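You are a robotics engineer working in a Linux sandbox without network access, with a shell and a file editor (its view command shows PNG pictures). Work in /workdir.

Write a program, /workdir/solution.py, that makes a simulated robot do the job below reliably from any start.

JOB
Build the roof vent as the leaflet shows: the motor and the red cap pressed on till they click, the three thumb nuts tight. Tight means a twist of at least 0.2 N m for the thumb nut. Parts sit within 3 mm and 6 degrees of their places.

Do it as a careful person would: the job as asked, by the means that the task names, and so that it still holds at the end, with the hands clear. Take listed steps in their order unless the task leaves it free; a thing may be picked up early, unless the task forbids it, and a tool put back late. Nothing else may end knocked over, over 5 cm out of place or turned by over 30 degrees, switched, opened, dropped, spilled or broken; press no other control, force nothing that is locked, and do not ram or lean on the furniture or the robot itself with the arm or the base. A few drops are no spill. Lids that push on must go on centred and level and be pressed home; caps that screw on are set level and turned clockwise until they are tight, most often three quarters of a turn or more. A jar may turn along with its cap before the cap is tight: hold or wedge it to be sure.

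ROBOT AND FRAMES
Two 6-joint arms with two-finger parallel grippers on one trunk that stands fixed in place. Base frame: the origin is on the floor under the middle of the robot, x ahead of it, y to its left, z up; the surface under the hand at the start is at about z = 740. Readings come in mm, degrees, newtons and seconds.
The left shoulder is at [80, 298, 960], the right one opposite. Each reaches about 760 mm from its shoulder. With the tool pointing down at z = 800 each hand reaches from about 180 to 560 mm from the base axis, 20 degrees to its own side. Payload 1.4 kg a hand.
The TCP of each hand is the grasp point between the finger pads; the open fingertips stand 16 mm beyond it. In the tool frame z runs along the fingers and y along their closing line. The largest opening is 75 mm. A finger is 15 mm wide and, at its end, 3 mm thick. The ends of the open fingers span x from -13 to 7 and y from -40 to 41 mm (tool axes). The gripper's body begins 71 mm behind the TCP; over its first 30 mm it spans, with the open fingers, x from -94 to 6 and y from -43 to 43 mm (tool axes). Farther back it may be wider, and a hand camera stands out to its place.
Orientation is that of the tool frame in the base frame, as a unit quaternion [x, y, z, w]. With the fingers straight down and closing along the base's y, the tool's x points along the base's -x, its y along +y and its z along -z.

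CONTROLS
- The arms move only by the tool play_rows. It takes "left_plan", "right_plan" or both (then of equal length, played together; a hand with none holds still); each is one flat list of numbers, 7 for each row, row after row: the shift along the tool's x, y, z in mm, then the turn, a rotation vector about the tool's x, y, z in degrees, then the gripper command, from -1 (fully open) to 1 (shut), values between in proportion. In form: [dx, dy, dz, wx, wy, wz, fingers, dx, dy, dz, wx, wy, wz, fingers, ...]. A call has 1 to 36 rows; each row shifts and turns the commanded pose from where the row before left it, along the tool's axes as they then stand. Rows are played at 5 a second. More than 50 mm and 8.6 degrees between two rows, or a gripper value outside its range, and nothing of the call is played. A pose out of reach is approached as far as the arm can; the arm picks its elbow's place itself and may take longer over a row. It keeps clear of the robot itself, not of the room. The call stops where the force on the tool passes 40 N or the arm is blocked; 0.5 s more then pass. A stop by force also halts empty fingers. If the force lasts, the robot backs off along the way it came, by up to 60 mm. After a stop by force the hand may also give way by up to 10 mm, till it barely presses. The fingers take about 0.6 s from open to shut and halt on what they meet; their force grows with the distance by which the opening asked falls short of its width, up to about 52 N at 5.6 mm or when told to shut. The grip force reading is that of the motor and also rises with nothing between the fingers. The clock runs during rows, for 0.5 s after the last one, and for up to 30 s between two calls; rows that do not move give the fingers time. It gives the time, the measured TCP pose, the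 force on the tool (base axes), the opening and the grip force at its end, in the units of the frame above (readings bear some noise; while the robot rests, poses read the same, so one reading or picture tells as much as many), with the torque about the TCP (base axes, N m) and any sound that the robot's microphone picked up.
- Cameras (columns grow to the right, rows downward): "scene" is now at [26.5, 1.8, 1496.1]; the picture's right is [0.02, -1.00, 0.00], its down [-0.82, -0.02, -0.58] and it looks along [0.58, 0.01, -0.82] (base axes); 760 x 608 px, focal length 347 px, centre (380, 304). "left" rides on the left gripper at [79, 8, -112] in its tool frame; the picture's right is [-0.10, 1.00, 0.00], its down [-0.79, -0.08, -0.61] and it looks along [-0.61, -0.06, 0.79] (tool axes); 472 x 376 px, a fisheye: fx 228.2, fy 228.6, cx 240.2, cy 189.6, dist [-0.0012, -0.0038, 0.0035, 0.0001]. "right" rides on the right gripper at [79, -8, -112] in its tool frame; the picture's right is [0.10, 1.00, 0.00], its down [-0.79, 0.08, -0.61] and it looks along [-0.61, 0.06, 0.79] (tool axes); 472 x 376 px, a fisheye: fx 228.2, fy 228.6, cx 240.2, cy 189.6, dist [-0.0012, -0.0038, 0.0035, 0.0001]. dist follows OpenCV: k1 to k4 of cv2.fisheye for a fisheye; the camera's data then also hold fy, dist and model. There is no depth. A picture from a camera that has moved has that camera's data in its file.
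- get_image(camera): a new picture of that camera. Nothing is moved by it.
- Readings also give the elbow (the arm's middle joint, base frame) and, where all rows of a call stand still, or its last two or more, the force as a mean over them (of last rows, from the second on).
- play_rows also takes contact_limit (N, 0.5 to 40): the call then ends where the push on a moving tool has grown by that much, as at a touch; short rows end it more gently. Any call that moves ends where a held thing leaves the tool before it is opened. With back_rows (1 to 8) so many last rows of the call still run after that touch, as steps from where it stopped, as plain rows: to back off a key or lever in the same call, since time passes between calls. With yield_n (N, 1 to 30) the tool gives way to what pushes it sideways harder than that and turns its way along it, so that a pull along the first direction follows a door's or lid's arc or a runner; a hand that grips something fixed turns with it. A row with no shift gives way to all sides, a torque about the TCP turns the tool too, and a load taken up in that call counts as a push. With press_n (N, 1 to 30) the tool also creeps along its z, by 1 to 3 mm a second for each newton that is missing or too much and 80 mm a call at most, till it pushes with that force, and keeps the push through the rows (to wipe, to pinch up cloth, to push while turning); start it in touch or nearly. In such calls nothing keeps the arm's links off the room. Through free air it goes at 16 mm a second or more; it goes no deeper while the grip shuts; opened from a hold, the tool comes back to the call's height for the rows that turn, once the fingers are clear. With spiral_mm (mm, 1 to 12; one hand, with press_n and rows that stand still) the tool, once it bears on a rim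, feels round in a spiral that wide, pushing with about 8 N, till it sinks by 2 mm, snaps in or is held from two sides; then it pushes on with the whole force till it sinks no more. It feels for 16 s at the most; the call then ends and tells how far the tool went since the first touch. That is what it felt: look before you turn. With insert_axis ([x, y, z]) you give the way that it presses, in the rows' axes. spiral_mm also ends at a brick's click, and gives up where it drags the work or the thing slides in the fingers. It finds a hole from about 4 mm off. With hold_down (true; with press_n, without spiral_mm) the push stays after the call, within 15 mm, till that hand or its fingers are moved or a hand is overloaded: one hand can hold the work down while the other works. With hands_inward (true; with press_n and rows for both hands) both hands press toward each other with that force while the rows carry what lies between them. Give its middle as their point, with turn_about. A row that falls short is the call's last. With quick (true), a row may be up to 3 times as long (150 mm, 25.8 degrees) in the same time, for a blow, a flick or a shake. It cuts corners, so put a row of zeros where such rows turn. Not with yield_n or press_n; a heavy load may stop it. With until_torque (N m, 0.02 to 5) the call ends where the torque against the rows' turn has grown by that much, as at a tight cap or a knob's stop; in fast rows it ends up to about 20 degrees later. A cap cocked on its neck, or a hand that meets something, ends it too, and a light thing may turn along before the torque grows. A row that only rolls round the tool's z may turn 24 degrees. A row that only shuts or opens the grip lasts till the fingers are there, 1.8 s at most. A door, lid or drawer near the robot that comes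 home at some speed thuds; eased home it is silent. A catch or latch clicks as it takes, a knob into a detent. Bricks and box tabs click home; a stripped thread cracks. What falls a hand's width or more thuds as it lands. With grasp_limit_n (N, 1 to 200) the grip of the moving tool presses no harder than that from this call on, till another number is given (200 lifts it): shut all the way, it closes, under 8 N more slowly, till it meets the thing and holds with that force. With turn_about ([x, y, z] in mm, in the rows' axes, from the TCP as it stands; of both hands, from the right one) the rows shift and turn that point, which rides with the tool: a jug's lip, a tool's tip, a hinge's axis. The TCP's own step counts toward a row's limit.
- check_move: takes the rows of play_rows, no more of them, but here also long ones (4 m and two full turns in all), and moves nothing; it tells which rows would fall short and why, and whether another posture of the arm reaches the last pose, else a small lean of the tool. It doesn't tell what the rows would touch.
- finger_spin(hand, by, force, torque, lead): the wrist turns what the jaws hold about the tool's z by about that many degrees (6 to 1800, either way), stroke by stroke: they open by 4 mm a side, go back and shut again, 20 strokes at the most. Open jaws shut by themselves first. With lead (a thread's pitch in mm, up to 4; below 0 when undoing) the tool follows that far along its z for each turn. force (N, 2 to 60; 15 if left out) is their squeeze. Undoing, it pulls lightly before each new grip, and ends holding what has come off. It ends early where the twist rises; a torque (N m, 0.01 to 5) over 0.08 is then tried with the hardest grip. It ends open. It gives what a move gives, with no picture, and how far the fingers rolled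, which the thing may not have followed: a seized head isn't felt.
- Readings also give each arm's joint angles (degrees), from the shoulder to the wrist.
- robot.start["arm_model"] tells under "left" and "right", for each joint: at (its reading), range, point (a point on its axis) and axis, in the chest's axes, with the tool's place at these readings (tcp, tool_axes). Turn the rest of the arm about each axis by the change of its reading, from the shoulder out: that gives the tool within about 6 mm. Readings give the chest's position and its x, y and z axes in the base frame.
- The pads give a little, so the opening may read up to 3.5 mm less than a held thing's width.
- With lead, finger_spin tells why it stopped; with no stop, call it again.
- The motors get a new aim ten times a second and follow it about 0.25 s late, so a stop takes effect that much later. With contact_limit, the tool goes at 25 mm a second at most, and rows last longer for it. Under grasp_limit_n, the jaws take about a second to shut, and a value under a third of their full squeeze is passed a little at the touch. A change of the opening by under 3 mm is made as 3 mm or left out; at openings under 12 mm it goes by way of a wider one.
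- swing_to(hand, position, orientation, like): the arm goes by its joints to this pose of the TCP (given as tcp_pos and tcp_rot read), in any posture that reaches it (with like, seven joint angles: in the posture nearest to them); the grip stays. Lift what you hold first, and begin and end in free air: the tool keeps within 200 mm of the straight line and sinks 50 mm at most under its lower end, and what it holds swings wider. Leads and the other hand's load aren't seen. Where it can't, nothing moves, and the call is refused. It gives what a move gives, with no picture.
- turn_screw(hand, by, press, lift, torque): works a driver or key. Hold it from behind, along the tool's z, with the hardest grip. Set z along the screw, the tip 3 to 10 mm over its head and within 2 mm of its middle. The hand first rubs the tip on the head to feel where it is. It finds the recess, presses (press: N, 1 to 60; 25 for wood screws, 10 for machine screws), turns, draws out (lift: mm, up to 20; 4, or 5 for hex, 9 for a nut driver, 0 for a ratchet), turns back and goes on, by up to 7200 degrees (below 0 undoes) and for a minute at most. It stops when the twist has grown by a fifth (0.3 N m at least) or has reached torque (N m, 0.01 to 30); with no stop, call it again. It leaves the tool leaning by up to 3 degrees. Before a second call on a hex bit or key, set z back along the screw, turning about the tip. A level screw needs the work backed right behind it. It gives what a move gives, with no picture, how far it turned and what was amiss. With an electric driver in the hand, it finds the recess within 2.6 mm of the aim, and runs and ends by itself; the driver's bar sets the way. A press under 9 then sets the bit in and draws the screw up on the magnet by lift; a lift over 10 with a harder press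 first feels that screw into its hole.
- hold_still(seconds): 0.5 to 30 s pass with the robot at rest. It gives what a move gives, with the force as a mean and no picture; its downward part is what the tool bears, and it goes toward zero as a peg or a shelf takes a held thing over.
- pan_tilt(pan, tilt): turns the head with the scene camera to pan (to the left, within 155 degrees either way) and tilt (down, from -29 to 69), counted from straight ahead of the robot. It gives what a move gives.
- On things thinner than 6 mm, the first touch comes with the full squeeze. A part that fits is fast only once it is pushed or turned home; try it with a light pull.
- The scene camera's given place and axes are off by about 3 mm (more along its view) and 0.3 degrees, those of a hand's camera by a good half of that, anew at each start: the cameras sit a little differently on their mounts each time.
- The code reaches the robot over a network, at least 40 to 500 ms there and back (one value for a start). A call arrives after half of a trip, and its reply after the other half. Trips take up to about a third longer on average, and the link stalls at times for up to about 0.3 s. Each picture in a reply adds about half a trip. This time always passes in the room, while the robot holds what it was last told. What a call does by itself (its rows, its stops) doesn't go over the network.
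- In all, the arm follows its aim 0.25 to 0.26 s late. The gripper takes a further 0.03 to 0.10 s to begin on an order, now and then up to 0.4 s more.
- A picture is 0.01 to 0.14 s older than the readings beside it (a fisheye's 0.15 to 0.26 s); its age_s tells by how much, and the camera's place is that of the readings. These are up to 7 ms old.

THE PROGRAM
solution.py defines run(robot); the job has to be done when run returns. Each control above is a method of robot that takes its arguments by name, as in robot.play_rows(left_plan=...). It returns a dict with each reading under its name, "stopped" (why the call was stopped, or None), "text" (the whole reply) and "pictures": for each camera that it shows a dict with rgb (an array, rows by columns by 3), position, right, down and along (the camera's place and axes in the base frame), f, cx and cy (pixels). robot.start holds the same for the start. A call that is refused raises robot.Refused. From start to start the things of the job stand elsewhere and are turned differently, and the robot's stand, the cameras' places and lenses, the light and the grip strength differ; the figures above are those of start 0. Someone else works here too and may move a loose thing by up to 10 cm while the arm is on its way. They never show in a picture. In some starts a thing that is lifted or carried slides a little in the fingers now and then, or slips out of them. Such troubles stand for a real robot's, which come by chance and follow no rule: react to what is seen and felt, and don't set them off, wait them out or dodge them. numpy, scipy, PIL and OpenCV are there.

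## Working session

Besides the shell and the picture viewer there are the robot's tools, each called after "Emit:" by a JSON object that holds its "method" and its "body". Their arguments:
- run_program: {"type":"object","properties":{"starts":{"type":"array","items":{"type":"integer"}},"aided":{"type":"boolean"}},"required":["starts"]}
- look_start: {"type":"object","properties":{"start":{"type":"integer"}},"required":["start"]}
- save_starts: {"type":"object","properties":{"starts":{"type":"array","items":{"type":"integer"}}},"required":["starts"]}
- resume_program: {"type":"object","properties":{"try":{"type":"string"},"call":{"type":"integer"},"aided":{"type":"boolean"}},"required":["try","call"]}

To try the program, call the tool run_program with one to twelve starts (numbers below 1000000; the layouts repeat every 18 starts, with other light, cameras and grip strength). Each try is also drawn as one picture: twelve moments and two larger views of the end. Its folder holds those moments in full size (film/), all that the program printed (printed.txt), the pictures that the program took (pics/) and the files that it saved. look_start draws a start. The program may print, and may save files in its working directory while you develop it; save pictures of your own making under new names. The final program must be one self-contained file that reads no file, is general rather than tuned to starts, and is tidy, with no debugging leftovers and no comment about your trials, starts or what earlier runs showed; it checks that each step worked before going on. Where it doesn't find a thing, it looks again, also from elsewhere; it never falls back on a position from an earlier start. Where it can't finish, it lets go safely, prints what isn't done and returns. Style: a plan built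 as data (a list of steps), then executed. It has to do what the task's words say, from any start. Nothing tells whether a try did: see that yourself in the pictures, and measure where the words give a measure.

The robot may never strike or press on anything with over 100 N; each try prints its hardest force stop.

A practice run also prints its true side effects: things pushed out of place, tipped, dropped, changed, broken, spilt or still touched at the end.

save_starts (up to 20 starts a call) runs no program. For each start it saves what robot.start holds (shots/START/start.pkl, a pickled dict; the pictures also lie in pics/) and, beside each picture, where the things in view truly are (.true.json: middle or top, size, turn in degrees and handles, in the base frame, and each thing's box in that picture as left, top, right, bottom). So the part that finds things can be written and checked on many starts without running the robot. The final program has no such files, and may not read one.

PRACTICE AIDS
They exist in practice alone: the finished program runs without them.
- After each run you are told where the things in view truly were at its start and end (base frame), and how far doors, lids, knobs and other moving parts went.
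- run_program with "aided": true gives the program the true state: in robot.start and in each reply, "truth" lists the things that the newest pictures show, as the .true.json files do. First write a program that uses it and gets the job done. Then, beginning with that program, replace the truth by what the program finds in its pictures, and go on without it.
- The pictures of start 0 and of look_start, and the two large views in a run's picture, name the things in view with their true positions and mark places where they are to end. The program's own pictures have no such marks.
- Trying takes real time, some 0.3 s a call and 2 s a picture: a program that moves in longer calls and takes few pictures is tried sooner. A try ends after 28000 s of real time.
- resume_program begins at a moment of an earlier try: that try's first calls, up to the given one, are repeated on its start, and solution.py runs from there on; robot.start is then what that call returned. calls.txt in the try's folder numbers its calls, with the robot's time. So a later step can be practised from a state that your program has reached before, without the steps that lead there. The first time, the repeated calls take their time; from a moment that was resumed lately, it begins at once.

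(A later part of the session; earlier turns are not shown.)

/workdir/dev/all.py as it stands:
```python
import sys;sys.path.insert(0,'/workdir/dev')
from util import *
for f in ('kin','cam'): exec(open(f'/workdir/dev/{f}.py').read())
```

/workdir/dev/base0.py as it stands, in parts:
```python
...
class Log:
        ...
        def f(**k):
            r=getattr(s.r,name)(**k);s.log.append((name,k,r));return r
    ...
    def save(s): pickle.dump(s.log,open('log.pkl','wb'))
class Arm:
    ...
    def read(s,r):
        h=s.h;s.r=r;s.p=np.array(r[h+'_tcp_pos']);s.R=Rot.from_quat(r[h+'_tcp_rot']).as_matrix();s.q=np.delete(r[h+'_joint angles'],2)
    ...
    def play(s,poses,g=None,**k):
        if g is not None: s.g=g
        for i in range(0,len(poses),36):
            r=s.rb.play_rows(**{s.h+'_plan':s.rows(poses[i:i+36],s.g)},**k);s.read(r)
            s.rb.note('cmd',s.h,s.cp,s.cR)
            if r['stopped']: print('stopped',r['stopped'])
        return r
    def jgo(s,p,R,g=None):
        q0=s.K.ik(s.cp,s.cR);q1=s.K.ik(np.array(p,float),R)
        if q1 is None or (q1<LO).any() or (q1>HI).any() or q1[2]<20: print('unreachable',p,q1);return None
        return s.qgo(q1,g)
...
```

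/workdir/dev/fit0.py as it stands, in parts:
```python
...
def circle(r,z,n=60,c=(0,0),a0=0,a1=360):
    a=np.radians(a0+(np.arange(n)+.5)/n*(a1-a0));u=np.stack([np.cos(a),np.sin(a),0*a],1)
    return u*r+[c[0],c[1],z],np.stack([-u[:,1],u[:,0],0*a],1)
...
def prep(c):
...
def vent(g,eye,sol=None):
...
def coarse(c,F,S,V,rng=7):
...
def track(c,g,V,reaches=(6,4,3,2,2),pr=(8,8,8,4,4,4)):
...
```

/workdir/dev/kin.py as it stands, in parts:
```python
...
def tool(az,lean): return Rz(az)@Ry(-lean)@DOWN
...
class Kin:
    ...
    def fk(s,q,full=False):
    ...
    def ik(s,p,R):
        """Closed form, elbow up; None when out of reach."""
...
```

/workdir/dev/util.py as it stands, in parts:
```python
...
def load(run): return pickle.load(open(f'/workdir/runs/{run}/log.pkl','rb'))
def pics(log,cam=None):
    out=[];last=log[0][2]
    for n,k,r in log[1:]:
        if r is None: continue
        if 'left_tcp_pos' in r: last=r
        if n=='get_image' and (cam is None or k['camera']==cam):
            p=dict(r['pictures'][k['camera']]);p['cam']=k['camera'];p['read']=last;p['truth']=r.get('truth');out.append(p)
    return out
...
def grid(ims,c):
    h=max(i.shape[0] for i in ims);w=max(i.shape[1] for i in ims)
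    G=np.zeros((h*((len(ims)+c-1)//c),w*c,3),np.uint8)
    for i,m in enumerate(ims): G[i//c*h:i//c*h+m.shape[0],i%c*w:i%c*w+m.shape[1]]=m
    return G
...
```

View /workdir/v/a.png

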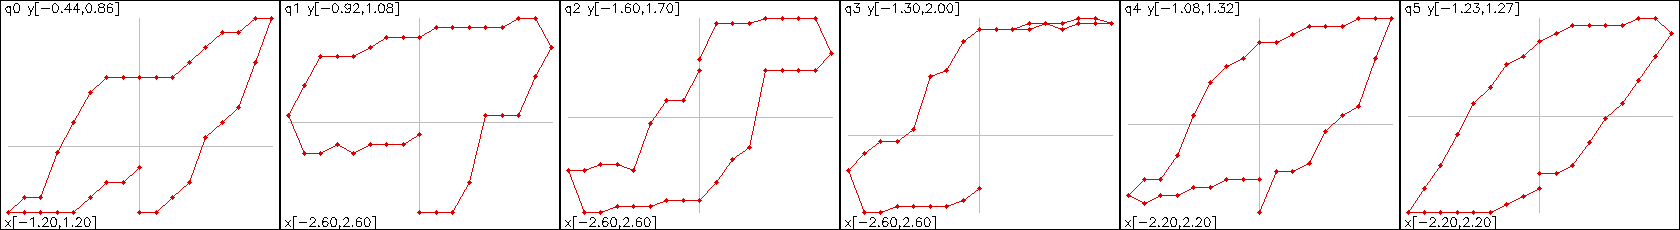

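View /workdir/v/b.png

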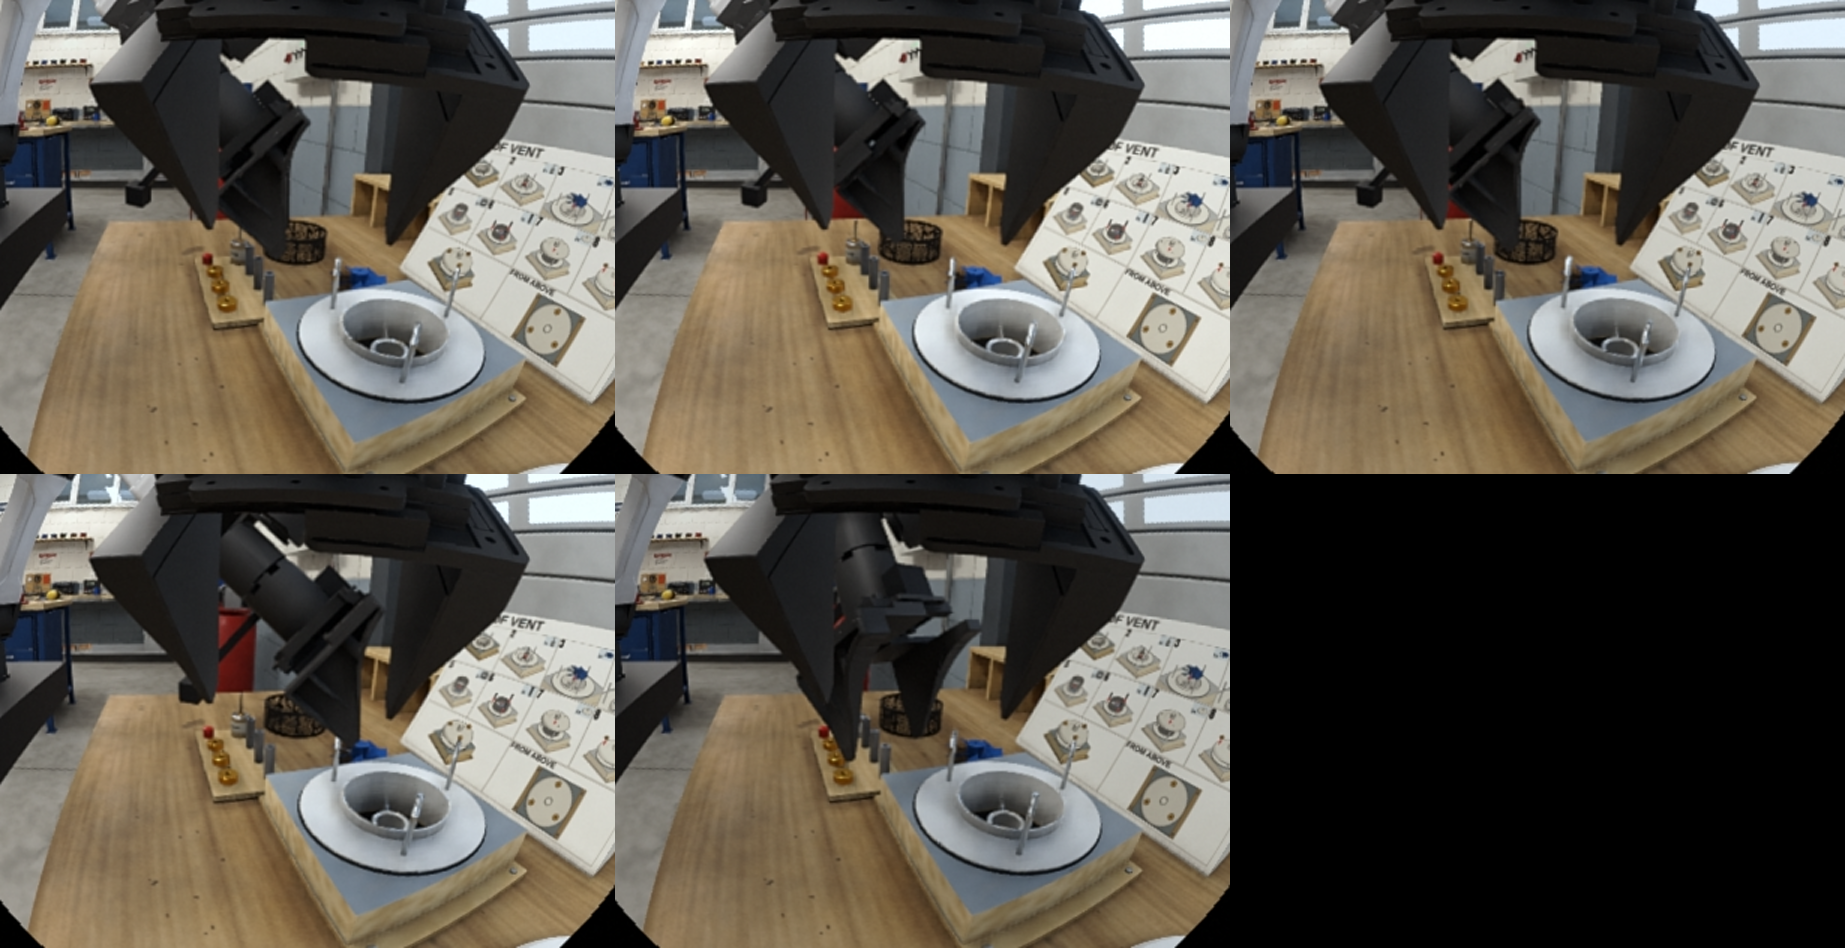

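```bash
cd /workdir; cat > dev/fr3.py <<'E'
exec(open('/workdir/dev/all.py').read())
log=load('006_start3');K=Kin('left');L=[];W=[];Q=[]
for i,(n,k,r) in enumerate(log):
    if n=='note' and k[0]=='cmd' and k[1]=='left':
        r=log[i-1][2];qc=K.ik(k[2],k[3]);q=np.delete(r['left_joint angles'],2);L.append(qc-q);W.append(np.r_[r['left_contact_force'],r['left_torque']]);Q.append(q)
L,W=np.array(L)[1:38],np.array(W)[1:38];J=K.fk(Q[5],True)[2].copy();J[:3]*=180/np.pi/1000
T=W@J
A=np.c_[L,np.ones(len(L))];B=np.linalg.lstsq(A,T,rcond=None)[0];print(B.T);print((T-A@B).std(0),T.std(0))
for j in range(6): print(j,np.polyfit(L[:,j],T[:,j],1),np.corrcoef(L[:,j],T[:,j])[0,1])
E
python3 dev/fr3.py
cat > dev/e4.py <<'E'
def run(robot):
    rb=Log(robot);L,R=Arm(rb,'left'),Arm(rb,'right')
    R.jgo([260,-400,1000],tool(-10,0))
    L.jgo([450,100,950],tool(-20,30))
    L.jgo([545,20,910],tool(-20,42))
    amp=np.array([.7,2,-1.7,2,1.3,1.2])
    L.play([L.K.fk(L.q)])
    for shape in ([1,0],[-.4,1,-.4,0]):
        for sg in (1,-1):
            for a in (1,1.1,1.2,1.3,1.4,1.5,1.6,1.7,1.8,1.9,2,2.1):
                q=L.q.copy();p=L.p.copy()
                if len(shape)>2: a*=1.1
                try: L.play([L.K.fk(q+amp*a*sg*s) for s in shape],quick=True)
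                except Exception as e: print(e);break
                print(shape,round(a*sg,2),L.q-q,L.p-p)
    # repeated approach from above
    q1=L.K.ik(np.array([545,20,895.]),tool(-20,42));back=np.array([1.5,-4.5,4,4,3,3])
    for i in range(8):
        d=np.array([.1,.1,-.1,.1,.1,.1])*max(0,i-2)
        L.play([L.K.fk(q1+d+back*s) for s in (.5,1,1,1,.75,.5,.25,0,0)])
        print(i,L.q-q1-d,L.p-L.cp)
    rb.save()
E
cat dev/kin.py dev/base0.py dev/e4.py > solution.py
```

```text
[[ 0.57 -0.2   0.18  0.1   0.01 -0.15 -0.02]
 [-0.97  0.11 -0.15  0.08  0.63  0.05  0.14]
 [-1.26  0.35 -0.05  0.09  1.18  0.09  0.23]
 [-0.83  0.31 -0.    0.02  0.89  0.07  0.15]
 [-0.11  0.05 -0.04 -0.02 -0.01  0.03  0.01]
 [ 0.13 -0.02  0.01  0.01 -0.07 -0.06 -0.01]]
[0.27 0.35 0.42 0.29 0.09 0.03] [0.36 0.59 1.18 0.93 0.1  0.08]
0 [-0.44 -0.12] -0.5669880759621182
1 [0.3  0.18] 0.7127223851430654
2 [-1.06  0.06] -0.8424172790191671
3 [0.61 0.48] 0.5790297466899329
4 [0.06 0.03] 0.48801676373847286
5 [-0.09 -0.01] -0.9150313008456631
```

Emit:
{"method": "run_program", "body": {"starts": [3]}}

```text
start 3: the program crashed; ended at 68 s after 53 calls; force stops 0; side effects: none; picture: runs/007_start3/film.png
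truly, at the start (base frame, mm): fan wheel middle [667.0, 208.0, 752.0], turned -80.0 degrees; fly screen middle [611.0, 362.0, 764.0], turned -78.0 degrees; vent dome middle [561.0, -284.0, 768.0], turned -88.0 degrees; spacer sleeve middle [494.0, 260.0, 777.0], turned -89.0 degrees; spacer sleeve middle [495.0, 210.0, 777.0], turned -89.0 degrees; spacer sleeve middle [495.0, 160.0, 777.0], turned -89.0 degrees; fan motor middle [489.0, 312.0, 786.0], turned -89.0 degrees; shaft cap middle [434.0, 311.0, 761.0], turned -89.0 degrees; thumb nut middle [438.0, 259.0, 759.0], turned -89.0 degrees; thumb nut middle [439.0, 209.0, 759.0], turned -89.0 degrees; thumb nut middle [439.0, 159.0, 759.0], turned -89.0 degrees; parts board middle [466.0, 235.0, 752.0], turned -89.0 degrees
truly, at the end (base frame, mm): fan wheel middle [667.0, 208.0, 752.0], turned -80.0 degrees; fly screen middle [611.0, 362.0, 764.0], turned -78.0 degrees; vent dome middle [561.0, -284.0, 768.0], turned -88.0 degrees; spacer sleeve middle [494.0, 260.0, 777.0], turned -89.0 degrees; spacer sleeve middle [495.0, 210.0, 777.0], turned -89.0 degrees; spacer sleeve middle [495.0, 160.0, 777.0], turned -89.0 degrees; fan motor middle [489.0, 312.0, 786.0], turned -89.0 degrees; shaft cap middle [434.0, 311.0, 761.0], turned -89.0 degrees; thumb nut middle [438.0, 259.0, 759.0], turned -89.0 degrees; thumb nut middle [439.0, 209.0, 759.0], turned -89.0 degrees; thumb nut middle [439.0, 159.0, 759.0], turned -89.0 degrees; parts board middle [466.0, 235.0, 752.0], turned -89.0 degrees; leaflet middle [856.0, 14.0, 873.0], turned -93.0 degrees
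1 [0. 0. 0. 0. 0. 0.] [-0.1  0.  -0.1]
[-0.4, 1, -0.4, 0] 1.32 [-0.1  0.   0.   0.   0.   0. ] [0.1 0.4 0. ]
[-0.4, 1, -0.4, 0] 1.43 [0.  0.  0.  0.1 0.  0. ] [ 0.3  0.7 -0.2]
[-0.4, 1, -0.4, 0] 1.54 [0.  0.  0.1 0.  0.1 0.1] [-0.3 -0.3 -0.1]
[-0.4, 1, -0.4, 0] 1.65 [0.  0.  0.  0.  0.1 0. ] [-0.2  0.3  0. ]
[-0.4, 1, -0.4, 0] 1.76 [ 0.1  0.  -0.1  0.1  0.2  0.2] [-0.6 -0.2 -0.9]
[-0.4, 1, -0.4, 0] 1.87 [0.2 0.  0.3 0.1 0.3 0.2] [-1.7 -0.2 -1.4]
[-0.4, 1, -0.4, 0] 1.98 [ 0.   0.2 -0.1  0.3  0.1  0.3] [-0.5  1.2 -1.2]
[-0.4, 1, -0.4, 0] 2.09 [ 0.   0.5 -0.3  0.3  0.3  0.2] [-0.5  0.4 -3.1]
[-0.4, 1, -0.4, 0] 2.2 [ 0.1  0.1 -0.1  0.3  0.3  0.1] [-1.   0.2 -0.7]
[-0.4, 1, -0.4, 0] 2.31 [ 0.1  0.4 -0.5  0.8  0.3  0.3] [-0.7  0.7 -1.6]
[-0.4, 1, -0.4, 0] -1.1 [0.1 0.  0.1 0.  0.1 0. ] [-0.7 -0.1 -0.6]
[-0.4, 1, -0.4, 0] -1.21 [0. 0. 0. 0. 0. 0.] [-0.2 -0.5  0. ]
[-0.4, 1, -0.4, 0] -1.32 [0.1 0.  0.  0.  0.  0. ] [-0.4 -0.1 -0.1]
[-0.4, 1, -0.4, 0] -1.43 [-0.1  0.   0.4 -0.1  0.   0. ] [-1.1  1.3 -2.5]
[-0.4, 1, -0.4, 0] -1.54 [ 0.   0.   0.4 -0.2  0.   0. ] [-0.9  0.9 -1.8]
[-0.4, 1, -0.4, 0] -1.65 [ 0.  -0.1  0.9 -0.5  0.  -0.1] [-2.9  1.1 -3.9]
[-0.4, 1, -0.4, 0] -1.76 [ 0.1  0.1  0.4 -0.2  0.   0. ] [-1.3  0.5 -2.3]
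[-0.4, 1, -0.4, 0] -1.87 [ 0.  -0.1  0.3 -0.1  0.   0. ] [-1.1  0.3 -1.2]
[-0.4, 1, -0.4, 0] -1.98 [ 0.  -0.3  0.9 -0.4 -0.2 -0.1] [-2.5  1.2 -2. ]
[-0.4, 1, -0.4, 0] -2.09 [ 0.   0.   0.8 -0.5 -0.2 -0.2] [-1.9  1.  -3.1]
[-0.4, 1, -0.4, 0] -2.2 [-0.1 -0.1  0.6 -0.7 -0.1 -0.2] [-0.4  0.8 -1.9]
[-0.4, 1, -0.4, 0] -2.31 [ 0.  -0.3  0.7 -0.4 -0.3 -0.3] [-1.6  0.3 -1. ]
Traceback (most recent call last):
  File "solution.py", line 108, in run
    L.play([L.K.fk(q1+d+back*s) for s in (.5,1,1,1,.75,.5,.25,0,0)])
    ~~~~~~^^^^^^^^^^^^^^^^^^^^^^^^^^^^^^^^^^^^^^^^^^^^^^^^^^^^^^^^^^
  File "solution.py", line 72, in play
    r=s.rb.play_rows(**{s.h+'_plan':s.rows(poses[i:i+36],s.g)},**k);s.read(r)
  File "solution.py", line 55, in f
    r=getattr(s.r,name)(**k);s.log.append((name,k,r));return r
Refused: row 1 steps farther than a row can; nothing moved
```

```bash
cd /workdir; cat runs/007*/printed.txt | cut -c1-100
```

```text
[1, 0] 1 [0. 0. 0. 0. 0. 0.] [-0.2 -0.3  0.1]
[1, 0] 1.1 [0.  0.  0.  0.1 0.  0. ] [ 0.3  0.8 -0.1]
[1, 0] 1.2 [ 0.   0.1 -0.2  0.2  0.   0.1] [-0.1 -0.4  0.1]
[1, 0] 1.3 [ 0.1  0.  -0.1  0.2  0.   0.1] [-0.9 -0.1 -0.7]
[1, 0] 1.4 [0.1 0.  0.1 0.  0.1 0.1] [-0.6 -1.2  0.1]
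[1, 0] 1.5 [ 0.   0.1 -0.1  0.2  0.   0.2] [-0.6  0.3 -1.2]
[1, 0] 1.6 [ 0.1  0.3 -0.1  0.   0.3  0.2] [ 0.  -0.5 -2.2]
[1, 0] 1.7 [ 0.1  0.5 -0.3  0.4  0.2  0.3] [-0.4 -0.6 -2.9]
[1, 0] 1.8 [ 0.2  0.7 -0.4  0.4  0.3  0.3] [-0.9 -0.3 -4.4]
[1, 0] 1.9 [ 0.3  0.7 -0.6  0.6  0.5  0.4] [-1.1 -1.7 -3.4]
[1, 0] 2 [ 0.1  0.5 -0.4  0.6  0.4  0.3] [-1.1  0.3 -3.6]
[1, 0] 2.1 [ 0.   0.8 -0.8  0.9  0.3  0.3] [-0.1  1.  -3.8]
[1, 0] -1 [0.  0.  0.2 0.  0.  0. ] [-0.9  0.5 -1. ]
[1, 0] -1.1 [ 0.   0.   0.3 -0.1 -0.1 -0.2] [-0.8  0.9 -2.1]
[1, 0] -1.2 [ 0.1  0.  -0.1  0.   0.1  0. ] [-0.4 -1.   0.2]
[1, 0] -1.3 [0.1 0.  0.1 0.  0.  0. ] [-0.5 -0.9  0. ]
[1, 0] -1.4 [ 0.   0.   0.6 -0.3 -0.1  0. ] [-1.4  0.9 -2.6]
[1, 0] -1.5 [ 0.  -0.1  0.4 -0.3  0.   0. ] [-1.   0.3 -2.4]
[1, 0] -1.6 [ 0.   0.   1.1 -0.6 -0.1 -0.1] [-2.7  1.6 -4.8]
[1, 0] -1.7 [ 0.  -0.2  1.4 -0.8 -0.2 -0.3] [-3.   1.7 -5.2]
[1, 0] -1.8 [ 0.  -0.4  1.  -0.4 -0.2 -0.2] [-2.6  1.5 -2.1]
[1, 0] -1.9 [-0.1 -0.3  0.9 -0.6 -0.3 -0.3] [-1.3  1.2 -1.6]
[1, 0] -2 [ 0.   0.   0.1 -0.2 -0.2 -0.4] [-0.3 -1.   0. ]
[1, 0] -2.1 [ 0.1 -0.4  1.  -0.6 -0.2 -0.2] [-2.5  0.3 -1.6]
[-0.4, 1, -0.4, 0] 1.1 [ 0.1  0.   0.1 -0.1  0.   0. ] [-0.3 -0.3  0. ]
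[-0.4, 1, -0.4, 0] 1.21 [0. 0. 0. 0. 0. 0.] [-0.1  0.  -0.1]
[-0.4, 1, -0.4, 0] 1.32 [-0.1  0.   0.   0.   0.   0. ] [0.1 0.4 0. ]
[-0.4, 1, -0.4, 0] 1.43 [0.  0.  0.  0.1 0.  0. ] [ 0.3  0.7 -0.2]
[-0.4, 1, -0.4, 0] 1.54 [0.  0.  0.1 0.  0.1 0.1] [-0.3 -0.3 -0.1]
[-0.4, 1, -0.4, 0] 1.65 [0.  0.  0.  0.  0.1 0. ] [-0.2  0.3  0. ]
[-0.4, 1, -0.4, 0] 1.76 [ 0.1  0.  -0.1  0.1  0.2  0.2] [-0.6 -0.2 -0.9]
[-0.4, 1, -0.4, 0] 1.87 [0.2 0.  0.3 0.1 0.3 0.2] [-1.7 -0.2 -1.4]
[-0.4, 1, -0.4, 0] 1.98 [ 0.   0.2 -0.1  0.3  0.1  0.3] [-0.5  1.2 -1.2]
[-0.4, 1, -0.4, 0] 2.09 [ 0.   0.5 -0.3  0.3  0.3  0.2] [-0.5  0.4 -3.1]
[-0.4, 1, -0.4, 0] 2.2 [ 0.1  0.1 -0.1  0.3  0.3  0.1] [-1.   0.2 -0.7]
[-0.4, 1, -0.4, 0] 2.31 [ 0.1  0.4 -0.5  0.8  0.3  0.3] [-0.7  0.7 -1.6]
[-0.4, 1, -0.4, 0] -1.1 [0.1 0.  0.1 0.  0.1 0. ] [-0.7 -0.1 -0.6]
[-0.4, 1, -0.4, 0] -1.21 [0. 0. 0. 0. 0. 0.] [-0.2 -0.5  0. ]
[-0.4, 1, -0.4, 0] -1.32 [0.1 0.  0.  0.  0.  0. ] [-0.4 -0.1 -0.1]
[-0.4, 1, -0.4, 0] -1.43 [-0.1  0.   0.4 -0.1  0.   0. ] [-1.1  1.3 -2.5]
[-0.4, 1, -0.4, 0] -1.54 [ 0.   0.   0.4 -0.2  0.   0. ] [-0.9  0.9 -1.8]
[-0.4, 1, -0.4, 0] -1.65 [ 0.  -0.1  0.9 -0.5  0.  -0.1] [-2.9  1.1 -3.9]
[-0.4, 1, -0.4, 0] -1.76 [ 0.1  0.1  0.4 -0.2  0.   0. ] [-1.3  0.5 -2.3]
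[-0.4, 1, -0.4, 0] -1.87 [ 0.  -0.1  0.3 -0.1  0.   0. ] [-1.1  0.3 -1.2]
[-0.4, 1, -0.4, 0] -1.98 [ 0.  -0.3  0.9 -0.4 -0.2 -0.1] [-2.5  1.2 -2. ]
[-0.4, 1, -0.4, 0] -2.09 [ 0.   0.   0.8 -0.5 -0.2 -0.2] [-1.9  1.  -3.1]
[-0.4, 1, -0.4, 0] -2.2 [-0.1 -0.1  0.6 -0.7 -0.1 -0.2] [-0.4  0.8 -1.9]
[-0.4, 1, -0.4, 0] -2.31 [ 0.  -0.3  0.7 -0.4 -0.3 -0.3] [-1.6  0.3 -1. ]
Traceback (most recent call last):
  File "solution.py", line 108, in run
    L.play([L.K.fk(q1+d+back*s) for s in (.5,1,1,1,.75,.5,.25,0,0)])
    ~~~~~~^^^^^^^^^^^^^^^^^^^^^^^^^^^^^^^^^^^^^^^^^^^^^^^^^^^^^^^^^^
  File "solution.py", line 72, in play
    r=s.rb.play_rows(**{s.h+'_plan':s.rows(poses[i:i+36],s.g)},**k);s.read(r)
  File "solution.py", line 55, in f
    r=getattr(s.r,name)(**k);s.log.append((name,k,r));return r
Refused: row 1 steps farther than a row can; nothing moved
```

```bash
cd /workdir; cat > dev/t2.py <<'E'
exec(open('/workdir/dev/fit0.py').read())
log=load('006_start3');g=pickle.load(open('g.pkl','rb'));V=np.array([575,0,0.])
for k in g:
    if k[0]=='z': g[k]=787+(g[k]-790)*1.03
    elif k[0]!='a': g[k]*=1.03
P=pics(log)[-10:];ims=[]
for i,y in ((2,-3),(6,-39)):
    cs=[]
    for d in P[i:i+2]:
        c=prep(Cam(d));c.p0,c.R0=c.p.copy(),c.R.copy();F,S,_=vent(g,c.p-V);coarse(c,F,S,V,7);track(c,g,V);cs.append(c)
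    r,l=cs;rd=P[i+1]['read'];dR=l.R@l.R0.T;p=l.p+dR@(rd['left_tcp_pos']-l.p0);R=dR@Rot.from_quat(rd['left_tcp_rot']).as_matrix()
    k=3.;X,Z=np.meshgrid(np.arange(130,-130,-1/k),np.arange(-200,40,1/k))
    uv=r.px(np.stack([X,0*X+y,Z],-1)@R.T+p).astype(np.float32)
    im=cv2.remap(r.rgb,uv[...,0],uv[...,1],cv2.INTER_CUBIC);im=(255*(im/255.)**.55).astype(np.uint8)
    for x in range(-120,121,20):
        for z in range(-200,40,20): cv2.circle(im,(int((130-x)*k),int((z+200)*k)),2 if x and z else 3,(255,0,0) if x and z else (0,255,0),-1)
    cv2.circle(im,(int((130-79)*k),int((-112+200)*k)),4,(255,255,0),-1)
    ims.append(im)
save('a',grid(ims,2))
E
python3 dev/t2.py
```

```text
(no output)
```

View /workdir/v/a.png

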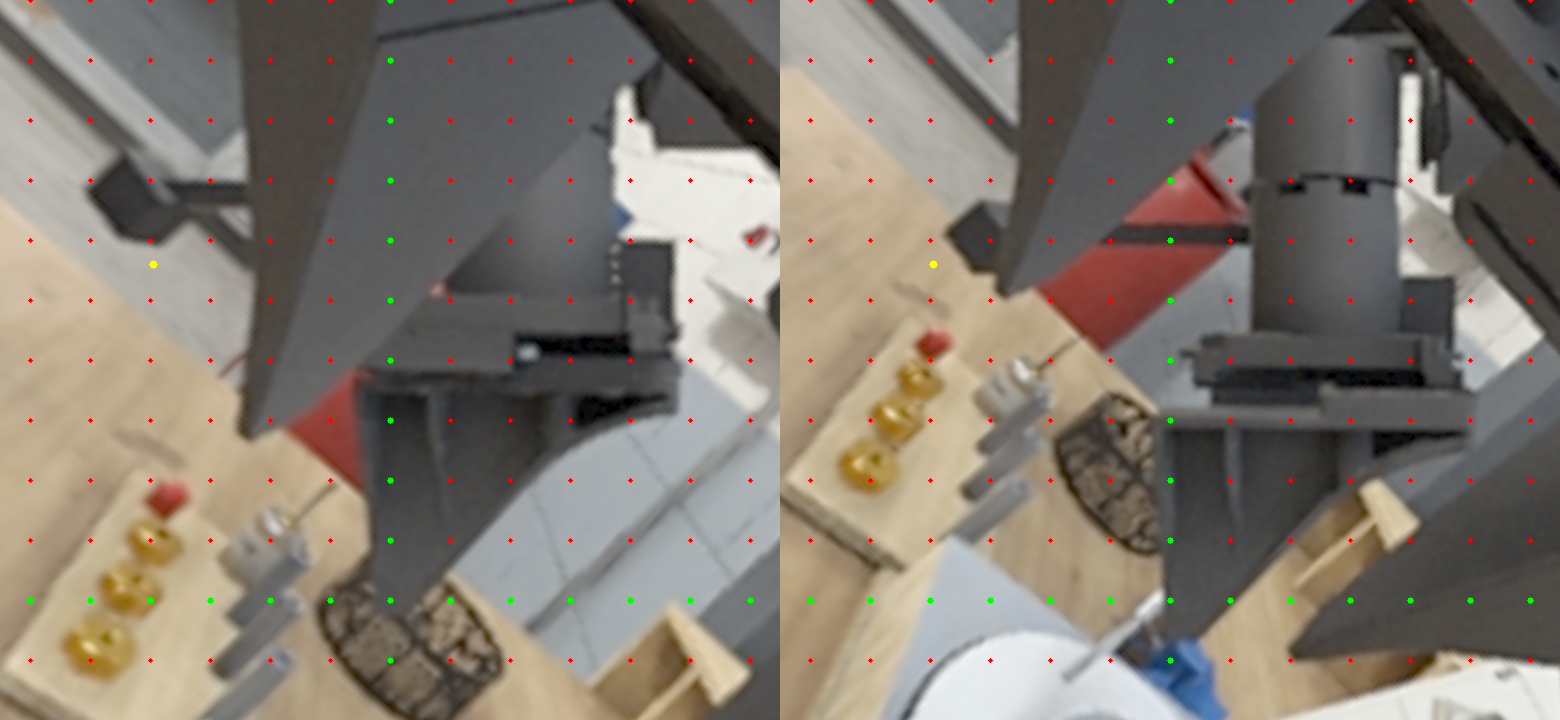

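```bash
cd /workdir; mkdir -p src; cat > src/a_math.py <<'E'
"""Builds the roof vent: motor, fan wheel, cap, fly screen, sleeves, dome and thumb nuts.

The cameras find the parts and the hands by fitting outlines of known shapes to the edges in
their pictures. The arms lean their tools to reach the vent, and are set to a fraction of a
millimetre with short pulses against their joints' friction. Units: mm and degrees.
"""
import itertools

import cv2
import numpy as np
from scipy.spatial import ConvexHull
from scipy.spatial.transform import Rotation

TABLE = 740.0
UP = np.array([0.0, 0.0, 1.0])
EYE3 = np.eye(3)
norm = np.linalg.norm


class Trouble(Exception):
    """A step did not work out."""


# ---------------------------------------------------------------- geometry

def rot(w):
    """Rotation matrix of a rotation vector."""
    return cv2.Rodrigues(np.radians(np.asarray(w, float)))[0]


def rotvec(R):
    return Rotation.from_matrix(R).as_rotvec(degrees=True)


def rot_z(a):
    return rot([0, 0, a])


def unit(v):
    return v / (norm(v, axis=-1, keepdims=True) + 1e-12)


def heading(v):
    return np.degrees(np.arctan2(v[1], v[0]))


def flat(a):
    """Level unit vector with this heading."""
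    return rot_z(a)[:, 0]


def wrap(a, period=360):
    return (a + period / 2) % period - period / 2


def leaning(az, lean):
    """Tool axes with level jaws, the fingers leaning from straight down toward heading az."""
    return rot_z(az) @ rot([0, -lean, 0]) @ np.diag([-1.0, 1.0, -1.0])


class Chain:
    """Kinematics of one arm (six joints, from the shoulder out)."""
    LOW = np.array([-148.0, -88, 2, -88, 2, -118])
    HIGH = np.array([173.0, 118, 175, 88, 178, 118])
    ZERO = np.array([0.0, 0, 90, 0, 90, 0])
    TOOL = np.array([[0.0, 0, 1], [0, 1, 0], [-1, 0, 0]])

    def __init__(self, side):
        self.side, y = side, 300.0 * side
        self.points = np.array([[60, y, 919], [80, y, 960], [80, y, 1224], [325, y, 1284],
                                [399, y, 1324], [434.3, y, 1284]])
        self.axes = np.array([[0.0, 0, -side], [0, 1, 0], [0, 1, 0], [0, 1, 0], [0, 0, side], [-side, 0, 0]])
        self.tcp = np.array([565.3, y, 1240])

    def links(self, q):
        """TCP, tool axes, and each joint's place and axis."""
        R, t, points, axes = EYE3, np.zeros(3), [], []
        for axis, point, angle in zip(self.axes, self.points, q - self.ZERO):
            points.append(R @ point + t)
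            axes.append(R @ axis)
            turn = rot(axis * angle)
            R, t = R @ turn, t + R @ (point - turn @ point)
        return R @ self.tcp + t, R @ self.TOOL, np.array(points), np.array(axes)

    def fk(self, q):
        return self.links(q)[:2]

    def jacobian(self, q, at=None):
        """Shift of a point (the TCP by default) and turn of the tool for a degree of each joint."""
        p, _, points, axes = self.links(q)
        return np.vstack([np.radians(np.cross(axes, (p if at is None else at) - points)).T, axes.T])

    def ik(self, p, R):
        """Joint angles with the elbow up, or None where the pose is too far away."""
        wrist = p - 44 * R[:, 0] - 166.3 * R[:, 2] - [*self.points[0, :2], 960]
        az = heading(wrist)
        M = rot_z(-az) @ R
        yaw = np.degrees(np.arcsin(np.clip(M[1, 2], -1, 1)))
        pitch = np.arctan2(-M[2, 2], M[0, 2])
        rest = (rot([0, np.degrees(pitch), 0]) @ rot_z(yaw)).T @ M @ self.TOOL.T
        r = norm(wrist[:2]) - 20 - 74 * np.cos(pitch)
        h = wrist[2] + 74 * np.sin(pitch)
        upper, fore = 264, np.hypot(245, 60)
        c = (r * r + h * h - upper ** 2 - fore ** 2) / (2 * upper * fore)
        if abs(c) > 1:
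            return None
        bend = np.arccos(c)
        shoulder = np.degrees(np.arctan2(r, h) - np.arctan2(fore * np.sin(bend), upper + fore * c))
        elbow = np.degrees(bend + np.arctan2(60, 245))
        return np.array([-self.side * az, shoulder, elbow, np.degrees(pitch) - shoulder - elbow + 90,
                         90 + self.side * yaw, -self.side * heading(rest[1:, 1])])

    def room(self, q):
        """Degrees to the nearest joint limit; a nearly straight elbow counts as a limit."""
        if q is None:
            return -99.0
        return min((q - self.LOW).min(), (self.HIGH - q).min(), (q[2] - 22) / 2)


E
cat > src/b_shape.py <<'E'
# ---------------------------------------------------------------- shapes and the things that have them

# How the inside of an edge differs from its outside, as weights of red, green and blue.
ANY, BLUE, RED, GOLD, LIGHT, DARK = range(6)
TINTS = np.array([[0, 0, 0], [-1.2, 0, 1.2], [1, -1, 0], [.3, .4, -.9], [.33, .33, .33], [-.33, -.33, -.33]], np.float32)


def ring(r, z, at=(0, 0)):
    a = np.linspace(0, 2 * np.pi, int(24 + r), endpoint=False) if r > 30 else np.arange(32) * np.pi / 16
    return np.stack([at[0] + r * np.cos(a), at[1] + r * np.sin(a), np.full(len(a), z)], 1)


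def box(xs, ys, zs):
    return np.array(list(itertools.product(xs, ys, zs)), float)


class Shape:
    """Convex solids and thin tubes, with the edges that they show."""

    def __init__(self):
        self.vertices, self.solids, self.tubes, self.loops = np.zeros((0, 3)), [], [], []

    def _store(self, points):
        self.vertices = np.vstack([self.vertices, points])
        return np.arange(len(self.vertices) - len(points), len(self.vertices))

    def solid(self, points, tint=None):
        """A convex solid; with a tint, its outline counts as an edge."""
        planes = np.unique(ConvexHull(points).equations.round(4), axis=0)
        middle = (points.min(0) + points.max(0)) / 2
        self.solids.append((self._store(points), tint, planes, middle, norm(points - middle, axis=1).max()))
        return self

    def lathe(self, profile, tint=None, at=(0, 0)):
        return self.solid(np.vstack([ring(r, z, at) for r, z in profile]), tint)

    def tube(self, r, low, high):
        self.tubes.append((r, low, high))
        return self

    def loop(self, points, tint, facing=(-1, 1)):
        """A level, anticlockwise edge, used where its outward side faces the eye by a cosine in this range."""
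        self.loops.append((self._store(points), tint, facing))
        return self

    def edges(self, eye, step):
        """Samples on the edges seen from eye, a step apart in angle: vertex, next vertex, share of the way, tint, solid."""
        v, runs = self.vertices, []
        for k, (index, tint, _, middle, _) in enumerate(self.solids):
            if tint is not None:
                view = unit(middle - eye)
                across = unit(np.cross(view, [.1, .2, 1]))
                d = (v[index] - eye) @ np.array([across, np.cross(view, across), view]).T
                hull = index[cv2.convexHull((1e3 * d[:, :2] / np.maximum(d[:, 2:], 1)).astype(np.float32),
                                            clockwise=True, returnPoints=False)[:, 0]]
                runs.append((hull, np.roll(hull, -1), tint, k))
        for index, tint, (low, high) in self.loops:
            a, b = index, np.roll(index, -1)
            facing = (unit(np.cross(v[b] - v[a], UP)) * unit((eye - (v[a] + v[b]) / 2) * [1, 1, 0])).sum(1)
            keep = (facing >= low - 1e-6) & (facing <= high + 1e-6)
            if keep.any():
                runs.append((a[keep], b[keep], tint, -1) if eye[2] > v[a[0], 2] else (b[keep], a[keep], tint, -1))
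        out = [np.zeros((0, 5))]
        for a, b, tint, k in runs:
            ends = np.r_[0, np.cumsum(norm(unit(v[a] - eye) - unit(v[b] - eye), axis=1))]
            count = int(np.clip(ends[-1] / step, 8, 160))
            at = np.interp((np.arange(count) + .5) / count * ends[-1], ends, np.arange(len(ends)))
            i = np.minimum(at.astype(int), len(a) - 1)
            out.append(np.c_[a[i], b[i], at - i, np.full(count, tint), np.full(count, k)])
        return np.vstack(out)

    def points(self, samples):
        """Places and tangents of edge samples."""
        a, b = self.vertices[samples[:, 0].astype(int)], self.vertices[samples[:, 1].astype(int)]
        return a + (b - a) * samples[:, 2:3], unit(b - a)

    def hides(self, X, eye, own, grow):
        """Which points X it hides from eye; own names the solid that each point is the outline of."""
        d = eye - X
        hidden = np.zeros(len(X), bool)
        for k, (_, _, planes, middle, radius) in enumerate(self.solids):
            near = np.flatnonzero((norm(np.cross(middle - X, unit(d)), axis=1) < radius + 2) & (own != k) & ~hidden)
            if len(near):
                gap = X[near] @ planes[:, :3].T + planes[:, 3] - grow
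                rate = d[near] @ planes[:, :3].T + 1e-9
                enter = np.where(rate < 0, -gap / rate, 0).max(1).clip(0)
                hidden[near] = enter < np.where(rate > 0, -gap / rate, 1).min(1).clip(None, 1)
        for r, low, high in self.tubes:
            a, b = (d[:, :2] ** 2).sum(1), (X[:, :2] * d[:, :2]).sum(1)
            disc = b * b - a * ((X[:, :2] ** 2).sum(1) - r * r)
            for sign in (-1, 1):
                t = (-b + sign * np.sqrt(disc.clip(0))) / a
                z = X[:, 2] + t * d[:, 2]
                hidden |= (disc > 0) & (t * norm(d, axis=1) > 6) & (t < 1) & (z > low) & (z < high)
        return hidden

    def distance(self, X):
        """Least distance of the points X from it, or a little less; negative inside."""
        best = 99.0
        for _, _, planes, middle, radius in self.solids:
            near = X[norm(X - middle, axis=1) < radius + 25]
            if len(near):
                best = min(best, (near @ planes[:, :3].T + planes[:, 3]).max(1).min())
        for r, low, high in self.tubes:
            best = min(best, np.max([abs(norm(X[:, :2], axis=1) - r) - 1.5, X[:, 2] - high, low - X[:, 2]], 0).min())
        return best


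class Node:
    """A frame that rides on its parent, with or without a shape."""

    def __init__(self, shape=None, p=(0, 0, 0), R=EYE3, parent=None, name=''):
        self.shape, self.p, self.R, self.parent, self.name = shape, np.array(p, float), R, parent, name

    def pose(self):
        if self.parent is None:
            return self.p, self.R
        p, R = self.parent.pose()
        return p + R @ self.p, R @ self.R

    def world(self, X):
        p, R = self.pose()
        return np.asarray(X, float) @ R.T + p

    def local(self, X):
        p, R = self.pose()
        return (X - p) @ R

    def put(self, p, R, parent=None):
        """Sets its pose, given in the base frame, and its parent."""
        self.parent = parent
        self.p, self.R = (np.array(p, float), R) if parent is None else (parent.local(p), parent.pose()[1].T @ R)

    def attach(self, parent):
        self.put(*self.pose(), parent)

    def rides_on(self, other):
        return self is other or (self.parent is not None and self.parent.rides_on(other))


E
cat > src/d_vision.py <<'E'
# ---------------------------------------------------------------- pictures

class View:
    """A picture, taken by the camera at a node (whose axes are right, down, along)."""

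    def __init__(self, data, node):
        self.node, self.image = node, np.asarray(data['rgb'], np.float32)
        self.f = np.array([data['f'], data.get('fy', data['f'])])
        self.centre = np.array([data['cx'], data['cy']]) - .5
        self.dist = np.array(data['dist']) if data.get('model') == 'fisheye' else None
        self.image = self.image * (190 / np.percentile(self.image, 90))

    def pixels(self, X):
        Y = self.node.local(X)
        if self.dist is None:
            return Y[..., :2] / np.maximum(Y[..., 2:], 1) * self.f + self.centre
        r = norm(Y[..., :2], axis=-1, keepdims=True) + 1e-9
        angle = np.arctan2(r, Y[..., 2:])
        return Y[..., :2] / r * angle * np.polyval([*self.dist[::-1], 1], angle ** 2) * self.f + self.centre

    def shows(self, uv):
        inside = ((uv > 4) & (uv < np.array(self.image.shape[1::-1]) - 5)).all(-1)
        return inside if self.dist is None else inside & (norm(uv - self.centre, axis=-1) < 240)

    def normals(self, X, tangents):
        uv = self.pixels(X)
        t = unit(self.pixels(X + .1 * tangents) - uv)
        return uv, np.stack([-t[..., 1], t[..., 0]], -1)

    def samples(self, body, scene, spacing=3.0):
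        """The body's edge samples that nothing in the scene hides."""
        eye = self.node.pose()[0]
        samples = body.shape.edges(body.local(eye), spacing / self.f[0])
        X = body.world(body.shape.points(samples)[0])
        seen = self.shows(self.pixels(X))
        for other in scene:
            if seen.any():
                own = samples[seen, 4] if other is body else np.full(seen.sum(), -1)
                grow = 1.5 if other.name == 'hand' and other is not body else -.4
                seen[seen] = ~other.shape.hides(other.local(X[seen]), other.local(eye), own, grow)
        return samples[seen]

    def edge_offsets(self, uv, normals, tints, reach):
        """How far along its normal each sample's edge lies, and how strong it is (0: none found)."""
        s = np.arange(-np.ceil(reach) - 1.5, np.ceil(reach) + 1.6, .5)
        along = normals[:, ::-1] * [1, -1]
        strip = sum(sample(self.image, (uv + k * along)[:, None] + normals[:, None] * s[:, None], cv2.INTER_CUBIC)
                    for k in (-1, 0, 1)) / 3
        slope, s = (strip[:, :-4] - strip[:, 4:]) / 2, s[3:-3]
        g = np.where(tints[:, None] == ANY, np.sqrt((slope ** 2).mean(2)), (slope * TINTS[tints][:, None]).sum(2))
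        before, here, after = g[:, :-2], g[:, 1:-1], g[:, 2:]
        score = np.where((here >= before) & (here > after), here, 0) * np.exp(-.7 * (s / reach) ** 2)
        at = np.arange(len(uv)), score.argmax(1)
        bend = np.minimum(before[at] - 2 * here[at] + after[at], -1e-6)
        return s[at[1]] + .25 * (before[at] - after[at]) / bend, np.where(score[at] > 2, here[at], 0)

    def slopes(self, blur):
        """Gradient maps of the blurred picture for each tint, free of shading for the coloured ones."""
        soft = cv2.GaussianBlur(self.image, (0, 0), blur)
        total = soft.sum(2, keepdims=True) + 60
        maps = {LIGHT: 90 * np.log(total[..., 0]), BLUE: soft / total @ [-500, 0, 500],
                RED: soft / total @ [300, -300, 0], GOLD: soft / total @ [0, 400, -400]}
        maps[DARK], maps[ANY] = -maps[LIGHT], maps[LIGHT]
        return {tint: np.dstack(np.gradient(m)[::-1]).astype(np.float32) * blur for tint, m in maps.items()}


def sample(image, uv, how=cv2.INTER_LINEAR):
    uv = uv.astype(np.float32)
    return cv2.remap(image, uv[..., 0], uv[..., 1], how, borderMode=cv2.BORDER_REPLICATE)


def edge_scores(view, slopes, X, tangents, tints):
    """How well the picture bears out each of many guesses (first axis) of a set of edges: -1 to 1."""
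    uv, normals = view.normals(X, tangents)
    score = np.zeros(uv.shape[:2])
    for tint in np.unique(tints):
        pick = tints == tint
        g = -(sample(slopes[tint], uv[:, pick]) * normals[:, pick]).sum(-1)
        score[:, pick] = np.tanh((abs(g) - 4 if tint == ANY else g) / 14)
    return (score * view.shows(uv)).mean(1)


def gather(view, bodies, scene, spacing):
    """Places, tangents and tints of the bodies' visible edge samples, in the base frame."""
    found = []
    for body in bodies:
        samples = view.samples(body, scene, spacing)
        X, tangents = body.shape.points(samples)
        found.append((body.world(X), tangents @ body.pose()[1].T, samples[:, 3].astype(int)))
    return [np.concatenate(column) for column in zip(*found)]


def sweep(view, bodies, scene, pivot, guesses, blur, spacing=6.0):
    """Scores guesses (shift, rotation vector about pivot) of where the bodies are, all moved as one."""
    X, tangents, tints = gather(view, bodies, scene, spacing)
    if len(X) < 6:
        return np.zeros(len(guesses))
    slopes, scores = view.slopes(blur), []
    for part in np.array_split(guesses, 1 + len(guesses) * len(X) // 150000):
        turns = Rotation.from_rotvec(part[:, 3:], degrees=True).as_matrix().transpose(0, 2, 1)
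        scores.append(edge_scores(view, slopes, (X - pivot) @ turns + pivot + part[:, None, :3], tangents @ turns, tints))
    return np.concatenate(scores)


def grid(*ranges):
    """All combinations of values, each range given as (half width, step), or 0."""
    return np.array(list(itertools.product(*[np.arange(-(r[0] // r[1]), r[0] // r[1] + 1) * r[1] if r else [0.0]
                                             for r in ranges])), float)


class Fit:
    """Moves the free nodes till the bodies' edges lie on the edges in the views.

    free maps each node to the spread expected of its shift and turn, in its parent's axes:
    six standard deviations (0: fixed) or a matrix whose columns are the ways it may be off.
    Afterwards, share[body] tells what part of the body's visible edge was borne out, and
    spread[node] is the covariance of the node's shift and turn.
    """

    def __init__(self, views, bodies, scene, free, reaches=(4, 2.5, 1.5, 1.5), origins=None):
        self.ways = {node: np.diag(s)[:, np.array(s) > 0] if np.ndim(s) == 1 else s for node, s in free.items()}
        self.origins = {node: (node.p, node.R) for node in free} | (origins or {})
        x = np.concatenate([np.linalg.lstsq(ways, np.r_[node.p - self.origins[node][0], rotvec(node.R @ self.origins[node][1].T)],
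                                            rcond=None)[0] for node, ways in self.ways.items()])
        for reach in reaches:
            self.matches = [m for view in views for body in bodies if (m := self.match(view, body, scene, reach))]
            x = self.solve(x, max(.35, reach / 4))
        self.tally(bodies)

    @staticmethod
    def match(view, body, scene, reach):
        samples = view.samples(body, scene)
        if not len(samples):
            return None
        X, tangents = body.shape.points(samples)
        uv, normals = view.normals(body.world(X), tangents @ body.pose()[1].T)
        offsets, strength = view.edge_offsets(uv, normals, samples[:, 3].astype(int), reach)
        return view, body, X, uv + normals * offsets[:, None], normals, strength / (strength + 4), samples

    def place(self, x):
        for node, ways in self.ways.items():
            change, x = ways @ x[:ways.shape[1]], x[ways.shape[1]:]
            node.p, node.R = self.origins[node][0] + change[:3], rot(change[3:]) @ self.origins[node][1]

    def misses(self, x=None):
        if x is not None:
            self.place(x)
        return [((view.pixels(body.world(X)) - uv) * normals).sum(1) for view, body, X, uv, normals, *_ in self.matches]

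    def solve(self, x, scale):
        self.information = np.eye(len(x))
        if self.matches:
            r = np.concatenate(self.misses(x))
            J = np.stack([np.concatenate(self.misses(x + 1e-3 * e)) - r for e in np.eye(len(x))], 1) / 1e-3
            trust, start = np.concatenate([m[5] for m in self.matches]) / 3, x
            for _ in range(6):
                miss = r + J @ (x - start)
                w = trust / (scale ** 2 + miss ** 2)
                self.information = J.T @ (J * w[:, None]) + np.eye(len(x))
                x = x - np.linalg.solve(self.information, J.T @ (w * miss) + x)
        self.place(x)
        return x

    def tally(self, bodies):
        hits = {body: [] for body in bodies}
        for match, miss in zip(self.matches, self.misses()):
            hits[match[1]].extend((abs(miss) < .8) & (match[5] > 0))
        self.count = {body: int(np.sum(h)) for body, h in hits.items()}
        self.share = {body: np.sum(h) / max(len(h), 6) for body, h in hits.items()}
        covariance, self.spread = np.linalg.inv(self.information), {}
        for node, ways in self.ways.items():
            n = ways.shape[1]
            self.spread[node], covariance = ways @ covariance[:n, :n] @ ways.T, covariance[n:, n:]


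E
python3 - <<'E'
import json,numpy as np,glob
out={}
for s in range(18):
    T=[]
    for c in ('scene','left','right'):
        T+=json.load(open(f'/workdir/shots/{s}/pics/000_{c}.true.json'))['things']
    T=list({(t['name'],tuple(t['centre'])):t for t in T}.values())
    S=np.array([t['centre'][:2] for t in T if t['name']=='spacer sleeve']);N=np.array([t['centre'][:2] for t in T if t['name']=='thumb nut'])
    if len(S)<3 or len(N)<3: continue
    S=S[np.argsort(-S[:,1])];N=N[np.argsort(-N[:,1])]
    u=S[2]-S[0]+N[2]-N[0];w=(S-N).sum(0);u=u*200+np.array([w[1],-w[0]])*168/2;u/=np.linalg.norm(u);R=np.array([u,[-u[1],u[0]]]);o=(S.mean(0)+N.mean(0))/2-25*u
    for i in range(3): out.setdefault(f's{i}',[]).append(R@(S[i]-o));out.setdefault(f'n{i}',[]).append(R@(N[i]-o))
    for t in T:
        if t['name'] in('fan motor','shaft cap','parts board'): out.setdefault(t['name'],[]).append(R@(t['centre'][:2]-o))
        out.setdefault(t['name']+' size',[]).append(t['size'])
for k,v in out.items(): print(k,np.mean(v,0).round(2),np.std(v,0).round(2))
E
```

```text
s0 [-25.   27.9] [0.22 0.13]
n0 [-25.01 -27.98] [0.21 0.14]
s1 [25.02 28.08] [0.25 0.29]
n1 [ 24.93 -27.98] [0.25 0.21]
s2 [75.04 27.97] [0.22 0.21]
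n2 [ 75.02 -28.  ] [0.26 0.2 ]
fan wheel size [ 98. 100.  24.] [0. 0. 0.]
fly screen size [125. 125.  49.] [0. 0. 0.]
vent dome size [211. 208.  56.] [0. 0. 0.]
spacer sleeve size [14. 14. 50.] [0. 0. 0.]
fan motor [-77.02  23.98] [0.27 0.38]
fan motor size [32. 32. 84.] [0. 0. 0.]
shaft cap [-76.9  -31.93] [0.26 0.48]
shaft cap size [19. 19. 18.] [0. 0. 0.]
thumb nut size [27. 27. 15.] [0. 0. 0.]
parts board [-0.01 -0.01] [0.28 0.23]
parts board size [206. 104.  24.] [0. 0. 0.]
```

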